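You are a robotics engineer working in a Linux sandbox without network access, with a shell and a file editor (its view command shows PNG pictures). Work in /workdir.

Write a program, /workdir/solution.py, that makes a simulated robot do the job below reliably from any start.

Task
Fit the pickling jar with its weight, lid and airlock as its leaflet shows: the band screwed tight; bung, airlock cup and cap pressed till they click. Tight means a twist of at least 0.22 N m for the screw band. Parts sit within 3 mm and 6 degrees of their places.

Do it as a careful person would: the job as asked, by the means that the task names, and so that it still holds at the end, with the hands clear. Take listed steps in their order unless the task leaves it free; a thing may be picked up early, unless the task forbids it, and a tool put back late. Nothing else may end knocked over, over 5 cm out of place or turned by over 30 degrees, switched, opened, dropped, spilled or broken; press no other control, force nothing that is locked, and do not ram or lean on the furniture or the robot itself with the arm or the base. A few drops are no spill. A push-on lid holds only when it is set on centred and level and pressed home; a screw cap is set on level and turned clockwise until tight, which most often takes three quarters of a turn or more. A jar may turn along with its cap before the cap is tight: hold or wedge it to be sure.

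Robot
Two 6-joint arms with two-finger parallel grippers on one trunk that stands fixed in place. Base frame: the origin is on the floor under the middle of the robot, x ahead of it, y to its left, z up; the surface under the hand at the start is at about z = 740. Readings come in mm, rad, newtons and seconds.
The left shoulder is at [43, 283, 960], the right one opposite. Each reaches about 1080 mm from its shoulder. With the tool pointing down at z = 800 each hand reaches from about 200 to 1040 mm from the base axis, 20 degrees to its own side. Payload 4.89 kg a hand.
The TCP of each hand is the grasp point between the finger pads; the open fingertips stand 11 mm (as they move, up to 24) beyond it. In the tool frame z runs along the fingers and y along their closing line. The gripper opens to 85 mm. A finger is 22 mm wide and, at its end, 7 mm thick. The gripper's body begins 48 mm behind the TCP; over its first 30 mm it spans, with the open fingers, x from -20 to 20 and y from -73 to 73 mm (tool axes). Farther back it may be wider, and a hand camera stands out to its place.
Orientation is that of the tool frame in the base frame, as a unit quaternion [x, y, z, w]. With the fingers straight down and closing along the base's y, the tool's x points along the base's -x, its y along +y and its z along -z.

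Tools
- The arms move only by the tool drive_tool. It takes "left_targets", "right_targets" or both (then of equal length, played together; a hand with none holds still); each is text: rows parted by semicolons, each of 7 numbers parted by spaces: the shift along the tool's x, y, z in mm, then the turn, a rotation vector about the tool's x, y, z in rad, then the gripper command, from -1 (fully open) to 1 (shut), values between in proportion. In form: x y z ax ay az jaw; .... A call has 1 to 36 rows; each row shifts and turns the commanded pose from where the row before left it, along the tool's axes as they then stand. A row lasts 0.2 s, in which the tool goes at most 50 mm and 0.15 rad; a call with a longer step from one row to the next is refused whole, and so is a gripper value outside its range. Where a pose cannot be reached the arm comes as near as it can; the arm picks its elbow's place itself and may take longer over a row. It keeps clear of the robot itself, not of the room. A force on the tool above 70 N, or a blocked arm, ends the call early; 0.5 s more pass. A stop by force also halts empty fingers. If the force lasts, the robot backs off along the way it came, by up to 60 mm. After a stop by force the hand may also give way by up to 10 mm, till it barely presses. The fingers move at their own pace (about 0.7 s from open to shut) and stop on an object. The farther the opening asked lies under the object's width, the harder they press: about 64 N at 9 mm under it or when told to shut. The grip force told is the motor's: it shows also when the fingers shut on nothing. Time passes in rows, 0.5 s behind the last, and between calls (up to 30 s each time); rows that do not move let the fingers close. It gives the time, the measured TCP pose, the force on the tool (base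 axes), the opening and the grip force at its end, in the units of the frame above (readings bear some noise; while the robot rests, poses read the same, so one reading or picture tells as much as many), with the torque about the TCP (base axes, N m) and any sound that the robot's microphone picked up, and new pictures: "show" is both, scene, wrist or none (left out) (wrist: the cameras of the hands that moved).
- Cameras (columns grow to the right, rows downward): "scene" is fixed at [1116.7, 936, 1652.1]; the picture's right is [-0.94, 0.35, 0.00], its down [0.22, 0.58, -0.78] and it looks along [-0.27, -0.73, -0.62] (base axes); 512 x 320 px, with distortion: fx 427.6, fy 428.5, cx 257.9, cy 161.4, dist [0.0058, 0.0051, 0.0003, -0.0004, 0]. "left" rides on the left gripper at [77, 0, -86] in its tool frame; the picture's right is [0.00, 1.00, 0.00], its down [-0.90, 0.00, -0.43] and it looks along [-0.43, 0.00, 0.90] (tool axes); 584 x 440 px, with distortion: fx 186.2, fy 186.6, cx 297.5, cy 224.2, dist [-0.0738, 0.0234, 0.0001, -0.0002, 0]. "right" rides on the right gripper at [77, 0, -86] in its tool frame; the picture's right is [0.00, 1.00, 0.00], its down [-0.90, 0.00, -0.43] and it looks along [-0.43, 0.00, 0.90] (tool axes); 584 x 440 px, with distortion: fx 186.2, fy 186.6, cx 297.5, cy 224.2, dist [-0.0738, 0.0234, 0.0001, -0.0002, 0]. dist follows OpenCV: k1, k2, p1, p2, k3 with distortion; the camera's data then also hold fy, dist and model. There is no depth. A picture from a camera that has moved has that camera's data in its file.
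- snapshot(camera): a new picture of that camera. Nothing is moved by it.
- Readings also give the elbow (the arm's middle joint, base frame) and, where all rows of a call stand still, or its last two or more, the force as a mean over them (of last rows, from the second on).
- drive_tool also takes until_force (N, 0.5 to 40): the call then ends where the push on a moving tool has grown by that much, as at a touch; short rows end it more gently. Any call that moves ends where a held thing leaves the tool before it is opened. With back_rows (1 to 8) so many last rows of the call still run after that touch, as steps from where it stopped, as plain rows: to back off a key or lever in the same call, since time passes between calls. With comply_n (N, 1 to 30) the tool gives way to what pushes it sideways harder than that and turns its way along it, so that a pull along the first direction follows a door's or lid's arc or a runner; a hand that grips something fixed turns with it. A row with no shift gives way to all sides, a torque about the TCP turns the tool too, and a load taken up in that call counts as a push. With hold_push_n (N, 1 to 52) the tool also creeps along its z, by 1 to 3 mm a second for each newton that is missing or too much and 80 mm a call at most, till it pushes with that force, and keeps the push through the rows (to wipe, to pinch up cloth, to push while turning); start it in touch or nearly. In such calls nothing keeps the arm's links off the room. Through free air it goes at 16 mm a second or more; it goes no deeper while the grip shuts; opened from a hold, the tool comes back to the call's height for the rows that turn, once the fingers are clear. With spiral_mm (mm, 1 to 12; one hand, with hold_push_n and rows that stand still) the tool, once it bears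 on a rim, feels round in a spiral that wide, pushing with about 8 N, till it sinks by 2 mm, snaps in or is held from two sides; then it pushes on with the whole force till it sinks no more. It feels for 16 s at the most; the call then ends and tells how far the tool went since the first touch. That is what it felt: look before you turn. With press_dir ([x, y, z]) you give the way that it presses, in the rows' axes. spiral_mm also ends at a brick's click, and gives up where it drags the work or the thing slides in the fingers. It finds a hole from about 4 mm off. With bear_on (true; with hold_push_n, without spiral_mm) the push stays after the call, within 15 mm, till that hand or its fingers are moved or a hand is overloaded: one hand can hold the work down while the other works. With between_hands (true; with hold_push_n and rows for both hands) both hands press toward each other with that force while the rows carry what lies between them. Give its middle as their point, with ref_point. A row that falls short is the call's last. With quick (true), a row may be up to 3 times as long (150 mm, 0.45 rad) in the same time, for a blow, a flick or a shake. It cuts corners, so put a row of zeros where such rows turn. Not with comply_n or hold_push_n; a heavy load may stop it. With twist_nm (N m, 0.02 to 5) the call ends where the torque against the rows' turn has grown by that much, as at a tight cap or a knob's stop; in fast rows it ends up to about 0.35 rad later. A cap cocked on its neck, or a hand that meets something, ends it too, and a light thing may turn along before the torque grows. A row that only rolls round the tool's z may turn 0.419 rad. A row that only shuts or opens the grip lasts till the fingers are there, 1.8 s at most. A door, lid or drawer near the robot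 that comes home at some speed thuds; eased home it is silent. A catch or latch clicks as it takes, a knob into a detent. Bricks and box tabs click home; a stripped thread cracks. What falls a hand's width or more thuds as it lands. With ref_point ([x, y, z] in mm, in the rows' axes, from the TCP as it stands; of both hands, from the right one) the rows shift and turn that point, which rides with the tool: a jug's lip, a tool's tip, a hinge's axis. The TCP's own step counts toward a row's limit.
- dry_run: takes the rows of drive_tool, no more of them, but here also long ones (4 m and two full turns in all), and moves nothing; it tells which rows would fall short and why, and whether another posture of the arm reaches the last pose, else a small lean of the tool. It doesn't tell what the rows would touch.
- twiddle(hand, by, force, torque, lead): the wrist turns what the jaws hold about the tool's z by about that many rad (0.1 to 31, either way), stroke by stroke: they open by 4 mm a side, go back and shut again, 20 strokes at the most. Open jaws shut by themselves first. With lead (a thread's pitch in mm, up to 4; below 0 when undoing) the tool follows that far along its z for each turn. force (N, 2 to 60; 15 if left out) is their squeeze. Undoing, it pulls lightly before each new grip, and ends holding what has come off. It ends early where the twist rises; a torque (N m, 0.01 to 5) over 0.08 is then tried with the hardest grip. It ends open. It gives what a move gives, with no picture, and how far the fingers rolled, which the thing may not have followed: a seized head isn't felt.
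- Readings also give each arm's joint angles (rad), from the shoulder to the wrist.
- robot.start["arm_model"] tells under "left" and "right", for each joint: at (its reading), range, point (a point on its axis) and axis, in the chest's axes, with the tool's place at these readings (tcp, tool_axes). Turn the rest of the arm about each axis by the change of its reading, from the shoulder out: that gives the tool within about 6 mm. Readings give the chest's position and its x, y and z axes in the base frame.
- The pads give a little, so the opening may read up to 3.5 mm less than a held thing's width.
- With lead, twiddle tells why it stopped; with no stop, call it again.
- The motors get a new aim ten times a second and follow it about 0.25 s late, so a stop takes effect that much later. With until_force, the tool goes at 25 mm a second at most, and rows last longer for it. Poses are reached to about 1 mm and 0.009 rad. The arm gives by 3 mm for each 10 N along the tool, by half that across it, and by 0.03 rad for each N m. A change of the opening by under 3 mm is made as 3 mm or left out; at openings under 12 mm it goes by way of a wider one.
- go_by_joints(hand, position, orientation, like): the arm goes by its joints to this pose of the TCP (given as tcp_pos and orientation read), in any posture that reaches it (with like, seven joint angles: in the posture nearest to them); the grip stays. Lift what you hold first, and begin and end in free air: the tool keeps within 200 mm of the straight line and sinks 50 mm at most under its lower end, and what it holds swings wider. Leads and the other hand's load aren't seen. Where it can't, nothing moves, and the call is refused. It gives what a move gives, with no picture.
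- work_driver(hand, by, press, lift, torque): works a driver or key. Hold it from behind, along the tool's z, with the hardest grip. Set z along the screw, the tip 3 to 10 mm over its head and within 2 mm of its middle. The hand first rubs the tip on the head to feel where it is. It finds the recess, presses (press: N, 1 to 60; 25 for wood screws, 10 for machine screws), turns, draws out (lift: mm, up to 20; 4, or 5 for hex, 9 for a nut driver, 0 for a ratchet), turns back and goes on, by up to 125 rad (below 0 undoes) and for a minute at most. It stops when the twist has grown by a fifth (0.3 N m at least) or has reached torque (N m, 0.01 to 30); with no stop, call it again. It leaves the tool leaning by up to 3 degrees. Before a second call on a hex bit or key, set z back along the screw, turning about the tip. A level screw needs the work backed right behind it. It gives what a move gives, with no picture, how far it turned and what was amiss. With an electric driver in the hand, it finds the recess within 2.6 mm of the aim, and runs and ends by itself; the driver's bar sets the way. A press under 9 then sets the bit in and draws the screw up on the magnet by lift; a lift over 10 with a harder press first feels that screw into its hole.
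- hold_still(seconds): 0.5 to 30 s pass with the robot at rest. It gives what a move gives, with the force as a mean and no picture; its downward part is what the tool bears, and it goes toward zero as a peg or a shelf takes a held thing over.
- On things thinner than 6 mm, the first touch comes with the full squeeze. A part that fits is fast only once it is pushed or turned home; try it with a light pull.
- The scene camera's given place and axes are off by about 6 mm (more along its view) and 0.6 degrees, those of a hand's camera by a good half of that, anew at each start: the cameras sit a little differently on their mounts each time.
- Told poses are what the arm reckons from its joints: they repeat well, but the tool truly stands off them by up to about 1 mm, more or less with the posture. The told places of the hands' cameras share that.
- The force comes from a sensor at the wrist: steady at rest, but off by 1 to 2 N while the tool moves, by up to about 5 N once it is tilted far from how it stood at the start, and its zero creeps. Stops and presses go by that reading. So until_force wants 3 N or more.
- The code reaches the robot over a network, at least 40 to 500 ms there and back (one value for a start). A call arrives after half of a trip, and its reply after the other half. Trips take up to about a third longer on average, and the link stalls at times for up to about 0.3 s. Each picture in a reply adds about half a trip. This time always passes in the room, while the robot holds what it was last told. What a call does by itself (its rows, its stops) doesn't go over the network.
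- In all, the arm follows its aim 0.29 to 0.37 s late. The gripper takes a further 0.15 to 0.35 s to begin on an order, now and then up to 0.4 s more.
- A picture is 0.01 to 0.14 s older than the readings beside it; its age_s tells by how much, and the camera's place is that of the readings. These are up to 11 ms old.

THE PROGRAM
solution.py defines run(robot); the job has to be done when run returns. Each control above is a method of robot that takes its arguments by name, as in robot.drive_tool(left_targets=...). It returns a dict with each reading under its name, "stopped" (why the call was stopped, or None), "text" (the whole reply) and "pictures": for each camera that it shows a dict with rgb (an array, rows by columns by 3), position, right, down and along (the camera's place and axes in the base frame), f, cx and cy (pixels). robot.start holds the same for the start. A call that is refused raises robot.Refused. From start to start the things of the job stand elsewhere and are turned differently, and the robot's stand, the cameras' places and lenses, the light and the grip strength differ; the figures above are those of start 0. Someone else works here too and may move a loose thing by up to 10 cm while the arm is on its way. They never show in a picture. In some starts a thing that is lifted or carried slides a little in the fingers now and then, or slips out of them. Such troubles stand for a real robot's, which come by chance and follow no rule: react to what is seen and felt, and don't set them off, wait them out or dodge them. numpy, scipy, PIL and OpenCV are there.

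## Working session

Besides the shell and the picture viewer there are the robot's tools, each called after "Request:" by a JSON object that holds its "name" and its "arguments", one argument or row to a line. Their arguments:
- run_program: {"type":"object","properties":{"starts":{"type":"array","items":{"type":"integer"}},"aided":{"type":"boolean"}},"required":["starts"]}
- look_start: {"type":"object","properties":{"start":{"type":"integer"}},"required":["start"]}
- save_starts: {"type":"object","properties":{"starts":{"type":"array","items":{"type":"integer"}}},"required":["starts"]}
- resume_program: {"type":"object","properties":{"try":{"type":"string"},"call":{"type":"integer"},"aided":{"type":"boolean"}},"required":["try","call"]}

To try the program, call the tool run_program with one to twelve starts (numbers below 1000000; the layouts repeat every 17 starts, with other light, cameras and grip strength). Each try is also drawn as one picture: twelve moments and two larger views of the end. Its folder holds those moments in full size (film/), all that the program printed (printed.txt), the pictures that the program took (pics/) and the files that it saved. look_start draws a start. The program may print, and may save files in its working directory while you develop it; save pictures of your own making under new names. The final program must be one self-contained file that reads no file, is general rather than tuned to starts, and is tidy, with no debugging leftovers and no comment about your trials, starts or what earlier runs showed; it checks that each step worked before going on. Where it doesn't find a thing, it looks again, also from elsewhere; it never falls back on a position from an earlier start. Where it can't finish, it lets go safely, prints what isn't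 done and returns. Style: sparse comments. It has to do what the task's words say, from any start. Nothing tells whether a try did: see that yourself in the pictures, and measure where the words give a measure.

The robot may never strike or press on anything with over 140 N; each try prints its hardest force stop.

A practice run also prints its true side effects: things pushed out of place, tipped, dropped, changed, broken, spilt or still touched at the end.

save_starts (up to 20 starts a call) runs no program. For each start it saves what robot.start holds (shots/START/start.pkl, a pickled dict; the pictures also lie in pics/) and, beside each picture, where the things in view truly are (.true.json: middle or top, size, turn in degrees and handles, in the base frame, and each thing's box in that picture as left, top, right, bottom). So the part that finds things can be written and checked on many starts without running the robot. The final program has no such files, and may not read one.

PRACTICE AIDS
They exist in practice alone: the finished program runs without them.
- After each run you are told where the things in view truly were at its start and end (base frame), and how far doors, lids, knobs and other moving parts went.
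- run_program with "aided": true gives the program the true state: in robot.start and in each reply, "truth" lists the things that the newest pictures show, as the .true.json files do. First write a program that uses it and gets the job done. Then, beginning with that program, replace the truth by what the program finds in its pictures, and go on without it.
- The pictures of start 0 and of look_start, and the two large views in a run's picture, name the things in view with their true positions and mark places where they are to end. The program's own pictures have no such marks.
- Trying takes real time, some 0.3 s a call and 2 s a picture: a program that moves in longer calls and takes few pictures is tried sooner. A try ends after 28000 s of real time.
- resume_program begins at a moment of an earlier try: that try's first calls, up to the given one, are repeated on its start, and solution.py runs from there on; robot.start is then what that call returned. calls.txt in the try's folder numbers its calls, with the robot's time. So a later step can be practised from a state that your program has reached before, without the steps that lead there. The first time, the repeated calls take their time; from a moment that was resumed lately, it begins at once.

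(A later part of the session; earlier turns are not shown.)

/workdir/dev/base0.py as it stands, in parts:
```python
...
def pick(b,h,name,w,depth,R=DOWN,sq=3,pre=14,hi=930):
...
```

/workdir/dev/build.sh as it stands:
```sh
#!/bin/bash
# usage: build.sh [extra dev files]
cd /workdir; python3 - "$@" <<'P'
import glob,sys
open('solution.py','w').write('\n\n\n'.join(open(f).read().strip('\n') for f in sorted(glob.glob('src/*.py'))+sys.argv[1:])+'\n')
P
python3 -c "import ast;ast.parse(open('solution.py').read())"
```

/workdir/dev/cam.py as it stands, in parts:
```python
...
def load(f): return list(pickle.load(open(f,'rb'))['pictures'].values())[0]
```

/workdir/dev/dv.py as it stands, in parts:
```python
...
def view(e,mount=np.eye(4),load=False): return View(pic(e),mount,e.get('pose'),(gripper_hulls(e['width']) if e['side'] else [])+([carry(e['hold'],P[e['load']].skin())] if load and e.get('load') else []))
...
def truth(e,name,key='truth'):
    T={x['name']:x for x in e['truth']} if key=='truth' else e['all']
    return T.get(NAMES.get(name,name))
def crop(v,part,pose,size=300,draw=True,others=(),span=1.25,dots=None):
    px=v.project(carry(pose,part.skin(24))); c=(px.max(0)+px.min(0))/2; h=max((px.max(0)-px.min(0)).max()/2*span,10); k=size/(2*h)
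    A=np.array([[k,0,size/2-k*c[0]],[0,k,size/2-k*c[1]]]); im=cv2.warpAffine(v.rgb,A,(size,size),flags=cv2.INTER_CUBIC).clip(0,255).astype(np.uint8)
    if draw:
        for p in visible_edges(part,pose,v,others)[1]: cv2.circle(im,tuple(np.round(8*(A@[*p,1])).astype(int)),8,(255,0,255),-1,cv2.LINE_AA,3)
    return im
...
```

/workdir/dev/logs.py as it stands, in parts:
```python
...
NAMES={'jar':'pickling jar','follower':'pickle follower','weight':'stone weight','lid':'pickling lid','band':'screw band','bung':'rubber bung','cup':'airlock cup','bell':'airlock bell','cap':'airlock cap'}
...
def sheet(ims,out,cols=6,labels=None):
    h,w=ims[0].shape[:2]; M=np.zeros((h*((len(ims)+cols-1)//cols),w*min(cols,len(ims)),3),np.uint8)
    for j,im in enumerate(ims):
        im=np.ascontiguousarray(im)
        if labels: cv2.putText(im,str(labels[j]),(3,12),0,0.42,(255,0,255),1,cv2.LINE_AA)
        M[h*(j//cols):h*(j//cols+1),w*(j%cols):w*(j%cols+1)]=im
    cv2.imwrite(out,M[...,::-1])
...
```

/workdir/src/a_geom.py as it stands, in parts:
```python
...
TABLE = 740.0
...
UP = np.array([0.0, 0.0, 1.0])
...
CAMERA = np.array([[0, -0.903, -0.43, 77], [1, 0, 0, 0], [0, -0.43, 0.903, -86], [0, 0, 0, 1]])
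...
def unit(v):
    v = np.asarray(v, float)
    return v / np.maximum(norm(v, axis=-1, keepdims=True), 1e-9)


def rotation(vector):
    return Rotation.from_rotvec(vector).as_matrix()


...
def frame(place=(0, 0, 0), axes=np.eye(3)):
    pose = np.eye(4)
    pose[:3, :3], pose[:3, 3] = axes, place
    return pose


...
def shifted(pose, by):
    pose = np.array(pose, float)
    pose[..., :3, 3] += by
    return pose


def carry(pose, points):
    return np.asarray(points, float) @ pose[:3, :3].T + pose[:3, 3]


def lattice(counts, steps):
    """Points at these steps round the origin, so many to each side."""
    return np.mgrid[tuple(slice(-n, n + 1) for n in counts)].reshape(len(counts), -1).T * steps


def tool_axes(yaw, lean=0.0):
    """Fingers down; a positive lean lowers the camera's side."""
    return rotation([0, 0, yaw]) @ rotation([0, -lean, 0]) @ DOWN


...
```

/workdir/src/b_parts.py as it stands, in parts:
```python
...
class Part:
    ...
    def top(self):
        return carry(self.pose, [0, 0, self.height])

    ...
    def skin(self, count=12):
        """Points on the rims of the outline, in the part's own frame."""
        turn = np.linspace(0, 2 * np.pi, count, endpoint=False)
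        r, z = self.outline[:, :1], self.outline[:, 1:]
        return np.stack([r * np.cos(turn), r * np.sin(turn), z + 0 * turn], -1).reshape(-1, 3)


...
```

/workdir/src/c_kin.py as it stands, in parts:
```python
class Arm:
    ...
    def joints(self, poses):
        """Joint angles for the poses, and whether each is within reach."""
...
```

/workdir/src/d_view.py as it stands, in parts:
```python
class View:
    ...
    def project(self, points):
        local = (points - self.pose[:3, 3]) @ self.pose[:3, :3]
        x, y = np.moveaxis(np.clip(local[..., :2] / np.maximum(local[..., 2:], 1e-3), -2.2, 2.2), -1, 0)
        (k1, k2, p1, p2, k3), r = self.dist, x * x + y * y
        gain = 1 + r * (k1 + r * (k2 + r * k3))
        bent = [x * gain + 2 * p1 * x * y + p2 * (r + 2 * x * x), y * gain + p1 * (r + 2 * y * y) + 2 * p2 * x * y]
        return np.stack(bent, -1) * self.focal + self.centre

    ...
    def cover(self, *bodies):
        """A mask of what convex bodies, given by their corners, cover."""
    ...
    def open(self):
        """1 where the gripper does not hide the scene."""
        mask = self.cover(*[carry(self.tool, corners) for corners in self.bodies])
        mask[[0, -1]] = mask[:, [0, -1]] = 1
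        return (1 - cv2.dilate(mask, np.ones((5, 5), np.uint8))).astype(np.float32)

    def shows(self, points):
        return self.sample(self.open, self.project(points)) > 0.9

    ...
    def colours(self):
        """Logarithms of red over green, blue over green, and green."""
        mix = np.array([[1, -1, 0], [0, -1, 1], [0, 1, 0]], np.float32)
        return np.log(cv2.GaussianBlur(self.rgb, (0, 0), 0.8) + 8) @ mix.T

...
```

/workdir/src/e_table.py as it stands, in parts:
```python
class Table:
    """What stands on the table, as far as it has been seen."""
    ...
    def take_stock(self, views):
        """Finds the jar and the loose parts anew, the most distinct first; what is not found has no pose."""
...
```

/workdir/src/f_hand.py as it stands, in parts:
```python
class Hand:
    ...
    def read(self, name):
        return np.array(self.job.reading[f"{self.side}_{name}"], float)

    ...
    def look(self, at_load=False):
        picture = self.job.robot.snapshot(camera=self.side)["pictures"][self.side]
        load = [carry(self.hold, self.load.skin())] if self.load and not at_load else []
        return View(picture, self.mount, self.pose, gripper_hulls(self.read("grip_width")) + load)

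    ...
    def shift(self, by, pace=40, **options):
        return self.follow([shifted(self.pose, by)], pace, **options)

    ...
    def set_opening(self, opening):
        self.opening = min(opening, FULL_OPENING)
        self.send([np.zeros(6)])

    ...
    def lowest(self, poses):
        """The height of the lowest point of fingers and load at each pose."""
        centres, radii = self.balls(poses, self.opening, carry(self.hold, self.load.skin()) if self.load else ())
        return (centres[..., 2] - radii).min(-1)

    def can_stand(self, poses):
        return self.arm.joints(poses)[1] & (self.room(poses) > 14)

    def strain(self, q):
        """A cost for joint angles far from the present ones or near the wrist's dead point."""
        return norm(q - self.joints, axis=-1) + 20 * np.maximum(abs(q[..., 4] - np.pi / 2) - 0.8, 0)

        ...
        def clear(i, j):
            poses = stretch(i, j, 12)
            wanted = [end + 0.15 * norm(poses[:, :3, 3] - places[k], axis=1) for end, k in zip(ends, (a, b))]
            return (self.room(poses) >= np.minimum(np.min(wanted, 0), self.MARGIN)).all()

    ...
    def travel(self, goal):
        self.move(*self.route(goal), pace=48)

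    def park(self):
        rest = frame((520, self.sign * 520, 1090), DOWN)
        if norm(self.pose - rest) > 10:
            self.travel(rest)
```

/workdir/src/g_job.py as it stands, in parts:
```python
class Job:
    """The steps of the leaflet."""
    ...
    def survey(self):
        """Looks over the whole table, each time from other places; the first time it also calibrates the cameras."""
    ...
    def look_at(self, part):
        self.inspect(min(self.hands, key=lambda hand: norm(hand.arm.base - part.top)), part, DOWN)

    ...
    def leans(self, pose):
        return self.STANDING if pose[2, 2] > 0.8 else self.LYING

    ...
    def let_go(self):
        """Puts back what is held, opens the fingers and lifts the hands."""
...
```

```bash
cd /workdir; cat > dev/scatter.py <<'P'
def run(robot):
    job=Job(robot); job.survey()
    rng=np.random.default_rng(int(abs(np.sum(robot.start['left_tcp_pos'])*10+np.sum(robot.start['right_tcp_pos'])*1000)))
    for part in [job.follower,job.bell,job.bung,job.cup,job.band,job.cap,job.lid,job.weight]:
        try:
            if part.pose is None: continue
            was=part.middle; hand=job.pick(part,part.grip,job.leans(part.pose))
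            for _ in range(200):
                s=rng.uniform(.3,.9); xy=(was*(1-s)+job.jar.top*s+rng.normal(0,35,3)+[25,0,0])[:2]
                if norm(xy-job.jar.top[:2])<55: continue
                a=rng.uniform(0,6.3); R=rotation(np.array([np.cos(a),np.sin(a),0])*rng.uniform(.5,.9)*(1 if part in(job.bell,job.follower,job.bung) else .5))
                pose=frame((*xy,rng.uniform(800,880)),R@hand.pose[:3,:3])
                if hand.can_stand(pose): break
            hand.travel(pose); hand.load=None; part.pose=None; hand.set_opening(hand.opening+24)
            hand.shift(60*UP)
        except Trouble as t:
            print('Trying again:',t)
            with suppress(Trouble): job.let_go()
    robot.log[:]=robot.log[:1]
    job.survey()
    for part in job.parts:
        t=robot.truth.get(NAMES[part.name])
        if t and (part.pose is None or norm(part.middle-t['centre'])>15):
            print('Trying again: MISS',part.name,t['tilt']); part.pose=frame(np.array(t['centre'])-UP*part.height/2)
        with suppress(Trouble): job.look_at(part)
    part=job.bell
    if part.pose is not None and .8<part.tilt<2.3:
        hand=min(job.hands,key=lambda hand: norm(hand.arm.base-part.top)); hand.other.park()
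        def ends(part):
            for s in(1,-1):
                for el,az in((.6,0),(.9,.4),(1.1,-.3),(.75,-.8)):
                    d=rotation(az*UP)@part.pose[:3,2]*s*np.cos(el)+UP*np.sin(el); eye=part.middle+d*150
                    P=np.array([frame(eye-R@CAMERA[:3,3],R) for R in [tool_axes(y,l) for y in np.arange(-3,3,.4) for l in(0,.3,.6,-.3)]])
                    ray=np.einsum('nji,j->ni',(P@CAMERA)[:,:3,:3],-d); ok=hand.can_stand(P)&(hand.lowest(P)>part.top[2]+15)&(ray[:,1]<-.1)&(ray[:,2]>.75)
                    if ok.any():
                        with suppress(Trouble): hand.travel(P[np.where(ok,hand.strain(hand.arm.joints(P)[0]),99).argmin()]); hand.look()
        ends(part)
    job.survey()
P
dev/build.sh dev/scatter.py dev/aid2.py; cat dev/logs.py | head -30
```

```text
import sys,pickle,numpy as np,cv2,glob
NAMES={'jar':'pickling jar','follower':'pickle follower','weight':'stone weight','lid':'pickling lid','band':'screw band','bung':'rubber bung','cup':'airlock cup','bell':'airlock bell','cap':'airlock cap'}
def load(run):
    L=pickle.load(open(glob.glob(f'/workdir/runs/*{run}*/log.pkl')[-1],'rb'))
    return L
def rgb(e): return cv2.imdecode(e['png'],1)
def pic(e): return dict(e['pic'],rgb=rgb(e))
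def sheet(ims,out,cols=6,labels=None):
    h,w=ims[0].shape[:2]; M=np.zeros((h*((len(ims)+cols-1)//cols),w*min(cols,len(ims)),3),np.uint8)
    for j,im in enumerate(ims):
        im=np.ascontiguousarray(im)
        if labels: cv2.putText(im,str(labels[j]),(3,12),0,0.42,(255,0,255),1,cv2.LINE_AA)
        M[h*(j//cols):h*(j//cols+1),w*(j%cols):w*(j%cols+1)]=im
    cv2.imwrite(out,M[...,::-1])
if __name__=='__main__':
    np.set_printoptions(suppress=True,precision=1)
    if sys.argv[1]=='held':
        for run in sys.argv[2:]:
            for i,e in enumerate(load(run)):
                if e.get('load'):
                    t={x['name']:x for x in e['truth']}.get(NAMES[e['load']])
                    if t: print(run,i,e['t'],e['tag'],e['load'],(np.linalg.inv(e['pose'])@[*t['centre'],1])[:3],t['tilt'],e['width'])
    else:
        L=load(sys.argv[2]); x0,y0,x1,y1=map(int,sys.argv[3].split(',')); sc=float(sys.argv[4]); I=list(map(int,sys.argv[6:]))
        sheet([cv2.resize(rgb(L[i])[y0:y1,x0:x1],None,fx=sc,fy=sc,interpolation=cv2.INTER_CUBIC) for i in I],'/workdir/v/m1.png',int(sys.argv[5]),['%d %s'%(i,L[i]['tag']) for i in I])
```

Request:
{"name": "run_program", "arguments": {
  "starts": [529,530,533,534,537,540],
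  "aided": true
}}

```text
start 529: the program ran to its end; ended at 470 s after 276 calls; force stops 0; side effects: none; picture: runs/022_start529/film.png
truly, at the start (base frame, mm): pickling jar middle [606.0, -75.0, 807.0], turned 173.0 degrees; pickle follower middle [693.0, -214.0, 766.0], turned 23.0 degrees; stone weight middle [685.0, -428.0, 753.0], turned -109.0 degrees; pickling lid middle [623.0, -233.0, 756.0], turned 90.0 degrees; airlock bell middle [592.0, 115.0, 766.0], turned -47.0 degrees; screw band middle [717.0, -327.0, 754.0], turned 0.0 degrees; rubber bung middle [658.0, 87.0, 756.0], turned -88.0 degrees; airlock cup middle [635.0, 179.0, 763.0], turned -1.0 degrees; airlock cap middle [754.0, 250.0, 746.0], turned 171.0 degrees; pickling leaflet middle [414.0, -51.0, 873.0], turned 87.0 degrees; airlock tray middle [658.0, 105.0, 751.0], turned 96.0 degrees; jar lid tray middle [670.0, -280.0, 746.0], turned 90.0 degrees
truly, at the end (base frame, mm): pickling jar middle [606.0, -75.0, 807.0], turned 173.0 degrees; pickle follower middle [651.0, -129.0, 760.0], turned 69.0 degrees; stone weight middle [713.0, -300.0, 759.0], turned -95.0 degrees; pickling lid middle [623.0, -233.0, 756.0], turned 90.0 degrees; airlock bell middle [610.0, 71.0, 758.0], turned -101.0 degrees; screw band middle [629.0, -182.0, 760.0], turned 18.0 degrees; rubber bung middle [692.0, -9.0, 752.0], turned 98.0 degrees; airlock cup middle [632.0, 174.0, 763.0], turned -89.0 degrees; airlock cap middle [754.0, 250.0, 746.0], turned 171.0 degrees; jar lid tray middle [670.0, -280.0, 746.0], turned 90.0 degrees; green t-shirt middle [591.0, -562.0, 772.0], its own corners (two of the hem, then the upper outer ends) [[595.0, -641.0, 741.0], [587.0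, -569.0, 741.0], [689.0, -513.0, 741.0], [514.0, -617.0, 741.0]], the middle of its top edge [613.0, -478.0, 745.0], 21% lying open
the fingers met something at the cup | the fingers met something at the cap | the fingers met something at the lid | MISS bung 90 END 276

start 530: the program ran to its end; ended at 535 s after 292 calls; force stops 0; side effects: none; picture: runs/022_start530/film.png
truly, at the start (base frame, mm): pickling jar middle [726.0, 82.0, 807.0], turned 121.0 degrees; pickle follower middle [767.0, -83.0, 766.0], turned 90.0 degrees; stone weight middle [680.0, -275.0, 753.0], turned 160.0 degrees; pickling lid middle [673.0, -83.0, 756.0], turned 90.0 degrees; airlock bell middle [766.0, 262.0, 766.0], turned -22.0 degrees; screw band middle [767.0, -177.0, 754.0], turned 0.0 degrees; rubber bung middle [715.0, 235.0, 756.0], turned -178.0 degrees; airlock cup middle [592.0, 481.0, 757.0], turned -77.0 degrees; airlock cap middle [775.0, 342.0, 752.0], turned 83.0 degrees; airlock tray middle [720.0, 270.0, 751.0], turned 90.0 degrees; pickling leaflet middle [483.0, 10.0, 873.0], turned 89.0 degrees; jar lid tray middle [720.0, -130.0, 746.0], turned 90.0 degrees
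truly, at the end (base frame, mm): pickling jar middle [726.0, 82.0, 807.0], turned 121.0 degrees; pickle follower middle [737.0, 9.0, 760.0], turned 98.0 degrees; stone weight middle [773.0, -64.0, 759.0], turned 147.0 degrees; pickling lid middle [770.0, 19.0, 753.0], turned -64.0 degrees; airlock bell middle [740.0, 198.0, 766.0], turned -15.0 degrees; screw band middle [830.0, 32.0, 748.0], turned 4.0 degrees; rubber bung middle [760.0, 190.0, 758.0], turned 8.0 degrees; airlock cup middle [685.0, 293.0, 763.0], turned -76.0 degrees; airlock cap middle [776.0, 124.0, 746.0], turned 118.0 degrees; green t-shirt middle [641.0, -412.0, 772.0], its own corners (two of the hem, then the upper outer ends) [[645.0, -491.0, 741.0], [637.0, -419.0, 741.0], [739.0, -363.0, 741.0], [564.0, -467.0, 741.0]], the middle of its top edge [663.0, -328.0, 745.0], 21% lying open; jar lid tray middle [720.0, -129.0, 746.0], turned 90.0 degrees
MISS follower 0 END 292

start 533: the program ran to its end; ended at 595 s after 305 calls; force stops 0; side effects: none; picture: runs/022_start533/film.png
truly, at the start (base frame, mm): pickling jar middle [651.0, -41.0, 807.0], turned 64.0 degrees; pickle follower middle [789.0, -157.0, 766.0], turned 9.0 degrees; stone weight middle [693.0, -246.0, 759.0], turned 90.0 degrees; pickling lid middle [673.0, -183.0, 756.0], turned 90.0 degrees; airlock bell middle [674.0, 152.0, 766.0], turned -53.0 degrees; screw band middle [767.0, -277.0, 754.0], turned 0.0 degrees; rubber bung middle [735.0, 160.0, 756.0], turned -15.0 degrees; airlock cup middle [628.0, 234.0, 779.0], turned 48.0 degrees; airlock cap middle [796.0, 204.0, 752.0], turned 17.0 degrees; jar lid tray middle [720.0, -230.0, 746.0], turned 90.0 degrees; green t-shirt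 middle [641.0, -512.0, 772.0], its own corners (two of the hem, then the upper outer ends) [[645.0, -591.0, 741.0], [637.0, -519.0, 741.0], [739.0, -463.0, 741.0], [564.0, -567.0, 741.0]], the middle of its top edge [663.0, -428.0, 745.0], 21% lying open; pickling leaflet middle [464.0, -67.0, 873.0], turned 90.0 degrees; airlock tray middle [723.0, 169.0, 751.0], turned 94.0 degrees
truly, at the end (base frame, mm): pickling jar middle [651.0, -41.0, 807.0], turned 64.0 degrees; pickle follower middle [811.0, -74.0, 753.0], turned -81.0 degrees; stone weight middle [768.0, -90.0, 753.0], turned 75.0 degrees; pickling lid middle [635.0, -109.0, 762.0], turned 87.0 degrees; airlock bell middle [667.0, 24.0, 752.0], turned 13.0 degrees; screw band middle [676.0, -111.0, 755.0], turned 5.0 degrees; rubber bung middle [749.0, -58.0, 750.0], turned 135.0 degrees; airlock cup middle [751.0, -27.0, 757.0], turned -116.0 degrees; airlock cap middle [759.0, 63.0, 755.0], turned 17.0 degrees; jar lid tray middle [720.0, -230.0, 746.0], turned 90.0 degrees; green t-shirt middle [641.0, -512.0, 772.0], its own corners (two of the hem, then the upper outer ends) [[645.0, -591.0, 741.0], [637.0, -519.0, 741.0], [739.0, -463.0, 741.0], [564.0, -567.0, 741.0]], the middle of its top edge [663.0, -428.0, 745.0], 21% lying open
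MISS follower 116 END 305

start 534: the program ran to its end; ended at 553 s after 270 calls; force stops 0; side effects: none; picture: runs/022_start534/film.png
truly, at the start (base frame, mm): pickling jar middle [824.0, 8.0, 807.0], turned 72.0 degrees; pickle follower middle [867.0, -133.0, 766.0], turned 90.0 degrees; stone weight middle [722.0, -333.0, 753.0], turned 1.0 degrees; pickling lid middle [773.0, -133.0, 756.0], turned 90.0 degrees; airlock bell middle [754.0, 253.0, 766.0], turned -122.0 degrees; screw band middle [797.0, -216.0, 754.0], turned -144.0 degrees; rubber bung middle [928.0, 199.0, 750.0], turned -59.0 degrees; airlock cup middle [861.0, 185.0, 779.0], turned -1.0 degrees; airlock cap middle [1080.0, 251.0, 746.0], turned -18.0 degrees; pickling leaflet middle [576.0, -61.0, 873.0], turned 84.0 degrees; airlock tray middle [814.0, 230.0, 751.0], turned 90.0 degrees; jar lid tray middle [820.0, -180.0, 746.0], turned 90.0 degrees
truly, at the end (base frame, mm): pickling jar middle [824.0, 8.0, 807.0], turned 72.0 degrees; pickle follower middle [873.0, -226.0, 766.0], turned 91.0 degrees; stone weight middle [803.0, -114.0, 759.0], turned -1.0 degrees; pickling lid middle [761.0, -138.0, 756.0], turned 75.0 degrees; airlock bell middle [753.0, 169.0, 766.0], turned -133.0 degrees; screw band middle [810.0, -171.0, 754.0], turned 81.0 degrees; rubber bung middle [877.0, 52.0, 752.0], turned 3.0 degrees; airlock cup middle [766.0, 224.0, 763.0], turned 136.0 degrees; airlock cap middle [1084.0, 117.0, 746.0], turned -17.0 degrees; green t-shirt middle [741.0, -462.0, 772.0], its own corners (two of the hem, then the upper outer ends) [[745.0, -541.0, 741.0], [737.0, -469.0, 741.0], [839.0, -413.0, 741.0], [664.0, -517.0, 741.0]],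 the middle of its top edge [763.0, -378.0, 745.0], 21% lying open; jar lid tray middle [820.0, -180.0, 746.0], turned 90.0 degrees; pickling leaflet middle [576.0, -61.0, 873.0], turned 84.0 degrees
the follower is not where it was | the fingers met something at the lid END 270

start 537: the program ran to its end; ended at 582 s after 309 calls; force stops 0; side effects: none; picture: runs/022_start537/film.png
truly, at the start (base frame, mm): pickling jar middle [762.0, -29.0, 807.0], turned 154.0 degrees; pickle follower middle [798.0, -183.0, 766.0], turned -61.0 degrees; stone weight middle [733.0, -292.0, 759.0], turned 175.0 degrees; pickling lid middle [723.0, -183.0, 756.0], turned 90.0 degrees; airlock bell middle [738.0, 182.0, 766.0], turned -98.0 degrees; screw band middle [817.0, -277.0, 754.0], turned 0.0 degrees; rubber bung middle [690.0, 220.0, 756.0], turned 36.0 degrees; airlock cup middle [895.0, 166.0, 757.0], turned -4.0 degrees; airlock cap middle [810.0, 203.0, 752.0], turned -34.0 degrees; pickling leaflet middle [534.0, 17.0, 873.0], turned 90.0 degrees; airlock tray middle [770.0, 185.0, 751.0], turned 89.0 degrees; jar lid tray middle [770.0, -230.0, 746.0], turned 90.0 degrees
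truly, at the end (base frame, mm): pickling jar middle [762.0, -29.0, 807.0], turned 154.0 degrees; pickle follower middle [841.0, -203.0, 766.0], turned -62.0 degrees; stone weight middle [824.0, -102.0, 761.0], turned 108.0 degrees; pickling lid middle [761.0, -146.0, 761.0], turned 87.0 degrees; airlock bell middle [759.0, 150.0, 758.0], turned -102.0 degrees; screw band middle [824.0, -103.0, 754.0], turned -172.0 degrees; rubber bung middle [776.0, 114.0, 756.0], turned 27.0 degrees; airlock cup middle [878.0, 26.0, 757.0], turned -12.0 degrees; airlock cap middle [736.0, 120.0, 752.0], turned -36.0 degrees; jar lid tray middle [770.0, -230.0, 746.0], turned 90.0 degrees; green t-shirt middle [691.0, -512.0, 772.0], its own corners (two of the hem, then the upper outer ends) [[695.0, -591.0, 741.0], [687.0, -519.0, 741.0], [789.0, -463.0, 741.0], [614.0, -567.0, 741.0]], the middle of its top edge [713.0, -428.0, 745.0], 21% lying open
 END 309

start 540: the program ran to its end; ended at 474 s after 274 calls; force stops 0; side effects: none; picture: runs/022_start540/film.png
truly, at the start (base frame, mm): pickling jar middle [742.0, -3.0, 807.0], turned -179.0 degrees; pickle follower middle [794.0, -109.0, 766.0], turned -13.0 degrees; stone weight middle [662.0, -313.0, 753.0], turned 126.0 degrees; pickling lid middle [723.0, -133.0, 756.0], turned 90.0 degrees; airlock bell middle [733.0, 188.0, 766.0], turned -145.0 degrees; screw band middle [817.0, -227.0, 754.0], turned 0.0 degrees; rubber bung middle [726.0, 235.0, 756.0], turned -97.0 degrees; airlock cup middle [700.0, 287.0, 763.0], turned 118.0 degrees; airlock cap middle [824.0, 373.0, 746.0], turned -97.0 degrees; pickling leaflet middle [513.0, 24.0, 873.0], turned 90.0 degrees; jar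 lid tray middle [770.0, -180.0, 746.0], turned 90.0 degrees; airlock tray middle [770.0, 220.0, 751.0], turned 90.0 degrees
truly, at the end (base frame, mm): pickling jar middle [742.0, -3.0, 807.0], turned -179.0 degrees; pickle follower middle [794.0, -138.0, 766.0], turned -16.0 degrees; stone weight middle [715.0, -104.0, 767.0], turned -154.0 degrees; pickling lid middle [734.0, -149.0, 756.0], turned 93.0 degrees; airlock bell middle [775.0, 63.0, 752.0], turned -137.0 degrees; screw band middle [826.0, -158.0, 756.0], turned 123.0 degrees; rubber bung middle [707.0, 198.0, 758.0], turned 13.0 degrees; airlock cup middle [699.0, 287.0, 763.0], turned 118.0 degrees; airlock cap middle [811.0, 131.0, 757.0], turned -94.0 degrees; green t-shirt middle [691.0, -462.0, 772.0], its own corners (two of the hem, then the upper outer ends) [[695.0, -541.0, 741.0], [687.0, -469.0, 741.0], [789.0, -413.0, 741.0], [614.0, -517.0, 741.0]], the middle of its top edge [713.0, -378.0, 745.0], 21% lying open; jar lid tray middle [770.0, -180.0, 746.0], turned 90.0 degrees
the follower is not where it was | no hand can get at the cup END 274
```

```bash
cd /workdir; ls -la runs/022*/log.pkl; cat > dev/t_scatter.py <<'P'
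exec(open('/workdir/dev/dv.py').read())
LOG=[]; _mr=match_resting
def match_resting(part,*a):
    r=_mr(part,*a); LOG.append((part.name,r[0],carry(r[1],UP*part.height/2))); return r
SP={}; _ls=Table.likely_spots
def ls(s,part,*a):
    r=_ls(s,part,*a); SP[part.name]=r; return r
Table.likely_spots=ls
def groups(L):
    G=[]
    for i,e in enumerate(L):
        if e['tag']=='survey':
            if L[i-1]['tag']!='survey': G.append([])
            G[-1].append(e)
    return G
if __name__=='__main__':
  for run in sys.argv[1:]:
    for S in groups(load(run)):
        tb=Table(); T=S[-1]['all']; t=T['pickling leaflet']; tb.leaflet=frame((*t['centre'][:2],TABLE),rotation([0,0,np.radians(t['yaw']-90)])); LOG.clear()
        for p in tb.parts[1:]: p.lifted=True
        t0=time.time(); tb.take_stock([view(e,e['mount']) for e in S]); out=run[-3:]+' %ds'%(time.time()-t0)
        for p in tb.parts:
            t=T[NAMES[p.name]]; c=t['centre']; good=[l[1] for l in LOG if l[0]==p.name and np.linalg.norm(l[2]-c)<8]; bad=[l[1] for l in LOG if l[0]==p.name and np.linalg.norm(l[2]-c)>=8]
            err=-1 if p.pose is None else np.linalg.norm(p.middle-c)
            d=[norm((s-c)[:2]) for s,m in SP[p.name]]; k=int(np.argmin(d))
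            if not 0<=err<5 or SP[p.name][k][1]>.45: out+=' |%s(%d) %.0f/%.0f err %.0f t%.0f spot#%d d%.0f m%.2f'%(p.name,t['tilt'],100*max(good+[0]),100*max(bad+[0]),err,-1 if p.pose is None else np.degrees(p.tilt),k,d[k],SP[p.name][k][1])
        print(out,flush=True)
P
export OMP_NUM_THREADS=1 OPENBLAS_NUM_THREADS=1
python3 dev/t_scatter.py 022_start529 022_start530 022_start533 > /tmp/a1.txt 2>&1 &
python3 dev/t_scatter.py 022_start534 022_start537 022_start540 > /tmp/a2.txt 2>&1; wait; cat /tmp/a1.txt /tmp/a2.txt; grep -h 'insp 2\|Trying again: the .* is not\|insp 1' runs/022*/log.txt | awk '{print}' | grep -c .
```

```text
-rw-r--r-- 1 agent agent 18985607 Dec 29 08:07 runs/022_start529/log.pkl
-rw-r--r-- 1 agent agent 16578133 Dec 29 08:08 runs/022_start530/log.pkl
-rw-r--r-- 1 agent agent 17859868 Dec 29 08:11 runs/022_start533/log.pkl
-rw-r--r-- 1 agent agent 16620129 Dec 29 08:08 runs/022_start534/log.pkl
-rw-r--r-- 1 agent agent 20997700 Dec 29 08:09 runs/022_start537/log.pkl
-rw-r--r-- 1 agent agent 18823990 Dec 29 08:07 runs/022_start540/log.pkl
529 23s |bung(90) 38/0 err -1 t-1 spot#0 d3 m0.18 |cup(90) 45/35 err 8 t87 spot#0 d9 m0.04 |bell(89) 68/0 err 7 t84 spot#0 d8 m0.12
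529 19s |cup(90) 0/53 err 8 t96 spot#0 d7 m0.06 |bell(89) 61/0 err 8 t88 spot#0 d4 m0.07
530 28s |follower(0) 0/27 err -1 t-1 spot#5 d22 m0.65
530 38s |follower(0) 50/25 err -1 t-1 spot#0 d6 m0.33
533 47s |follower(116) 0/22 err -1 t-1 spot#3 d8 m0.56 |cap(27) 67/0 err 9 t0 spot#0 d3 m0.06
533 81s |follower(116) 71/0 err 2 t114 spot#0 d11 m0.46
534 20s
534 23s
537 15s
537 12s
540 43s |weight(90) 50/60 err 395 t90 spot#0 d7 m0.02 |cup(90) 0/37 err -1 t-1 spot#0 d375 m0.09
540 14s
95
```

```bash
cd /workdir; export OMP_NUM_THREADS=1; python3 - <<'P'
exec(open('/workdir/dev/t_scatter.py').read().split("if __name__")[0])
ims=[];lab=[]
for run,name,g in (('529','bung',0),('530','follower',0),('533','follower',0),('540','weight',0),('540','cup',0),('529','bell',0)):
    S=groups(load('022_start'+run))[g]; c=np.array(S[-1]['all'][NAMES[name]]['centre']); V=[view(e,e['mount']) for e in S]
    around=c+lattice((1,1,1),25); near=sorted(V,key=lambda v:norm(v.pose[:3,3]-c)-500*v.shows(around).mean())[:6]
    for v in near:
        x,y=v.project(c); A=np.array([[2,0,100-2*x],[0,2,100-2*y]]); ims.append(cv2.warpAffine(v.rgb,A,(200,200),flags=cv2.INTER_CUBIC).clip(0,255).astype(np.uint8)); lab.append(run+name)
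sheet(ims,'v/m1.png',6,lab)
P
```

```text
(no output)
```

View /workdir/v/m1.png

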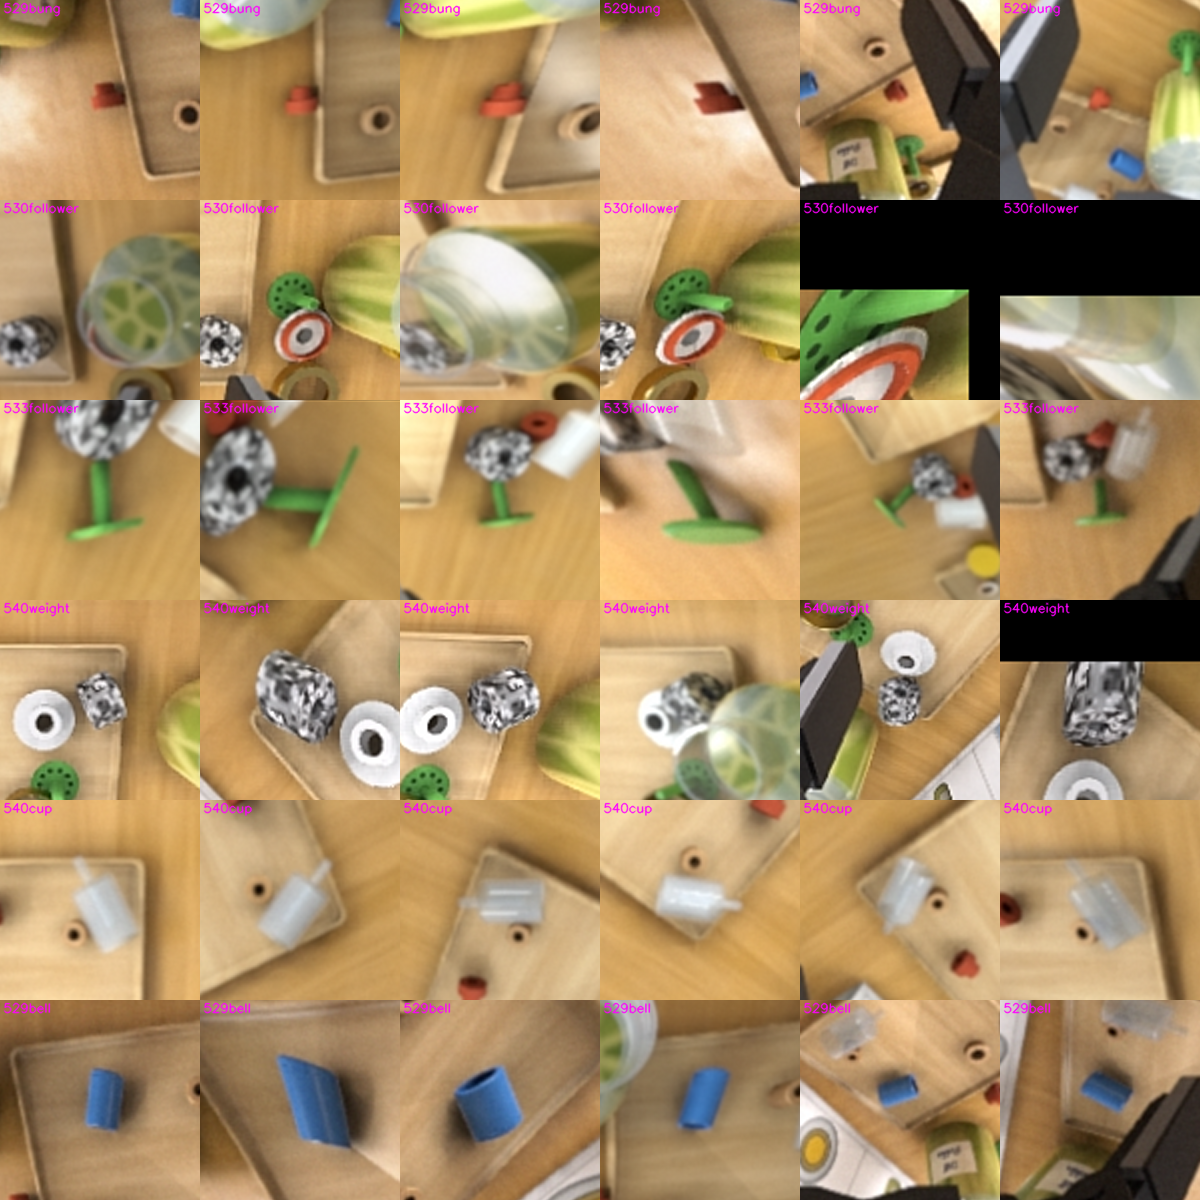

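```bash
cd /workdir; export OMP_NUM_THREADS=1; cat > dev/t_ends.py <<'P'
exec(open('/workdir/dev/dv.py').read())
ims=[];lab=[]; p=P['bell']
for run in ('529','533','537','540'):
    L=load('022_start'+run); E=[e for e in L if e['tag'].endswith(' bell')]
    V=[view(e,e['mount']) for e in E]; t=E[-1]['all']['airlock bell']; c=np.array(t['centre'])
    s,pose=match_resting(p,shifted(p.rests,c-12*UP),V,lattice((2,2,1),2),()); out=[]
    for e,v in zip(E,V):
        eye=carry(inv(pose),v.pose[:3,3]); end=UP*p.height*(eye[2]>p.height/2)
        whole,spot=(v.colours[v.cover(carry(pose,q))*v.open>0,2] for q in(p.skin(),p.skin()*[.4,.4,0]+end))
        if len(spot): out.append('%s%s f%.2f d%.2f'%(e['tag'][0],'T' if end.any() else 'F',abs(unit(eye-end)[2]),np.quantile(whole,.7)-np.median(spot))); ims.append(crop(v,p,pose,120,False)); lab.append(out[-1])
    print(run,'%.2f'%s,' | '.join(out))
    while len(ims)%10: ims.append(ims[-1]*0); lab.append('')
sheet(ims,'v/m1.png',10,lab)
P
python3 dev/t_ends.py
```

```text
529 0.57 iT f0.15 d0.28 | iT f0.02 d0.24 | eT f0.28 d0.40 | eF f0.79 d1.32 | eF f0.47 d1.29 | eF f0.31 d0.70 | eF f0.43 d0.59
533 0.65 iF f0.08 d0.14 | iT f0.29 d0.28 | eT f0.51 d0.52 | eF f0.41 d1.54 | eF f0.24 d1.26 | eF f0.36 d1.29
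537 0.75 iT f0.16 d0.15 | iF f0.04 d-0.03 | eF f0.77 d1.25 | eF f0.42 d1.05 | eF f0.26 d0.65 | eF f0.38 d0.70 | eT f0.51 d0.50 | eT f0.35 d0.42 | eT f0.39 d0.33
540 0.77 iF f0.05 d0.11 | iT f0.15 d-0.21 | eT f0.46 d-0.01 | eT f0.30 d-0.07 | eF f0.46 d1.40 | eF f0.31 d1.34 | eF f0.36 d1.02
```

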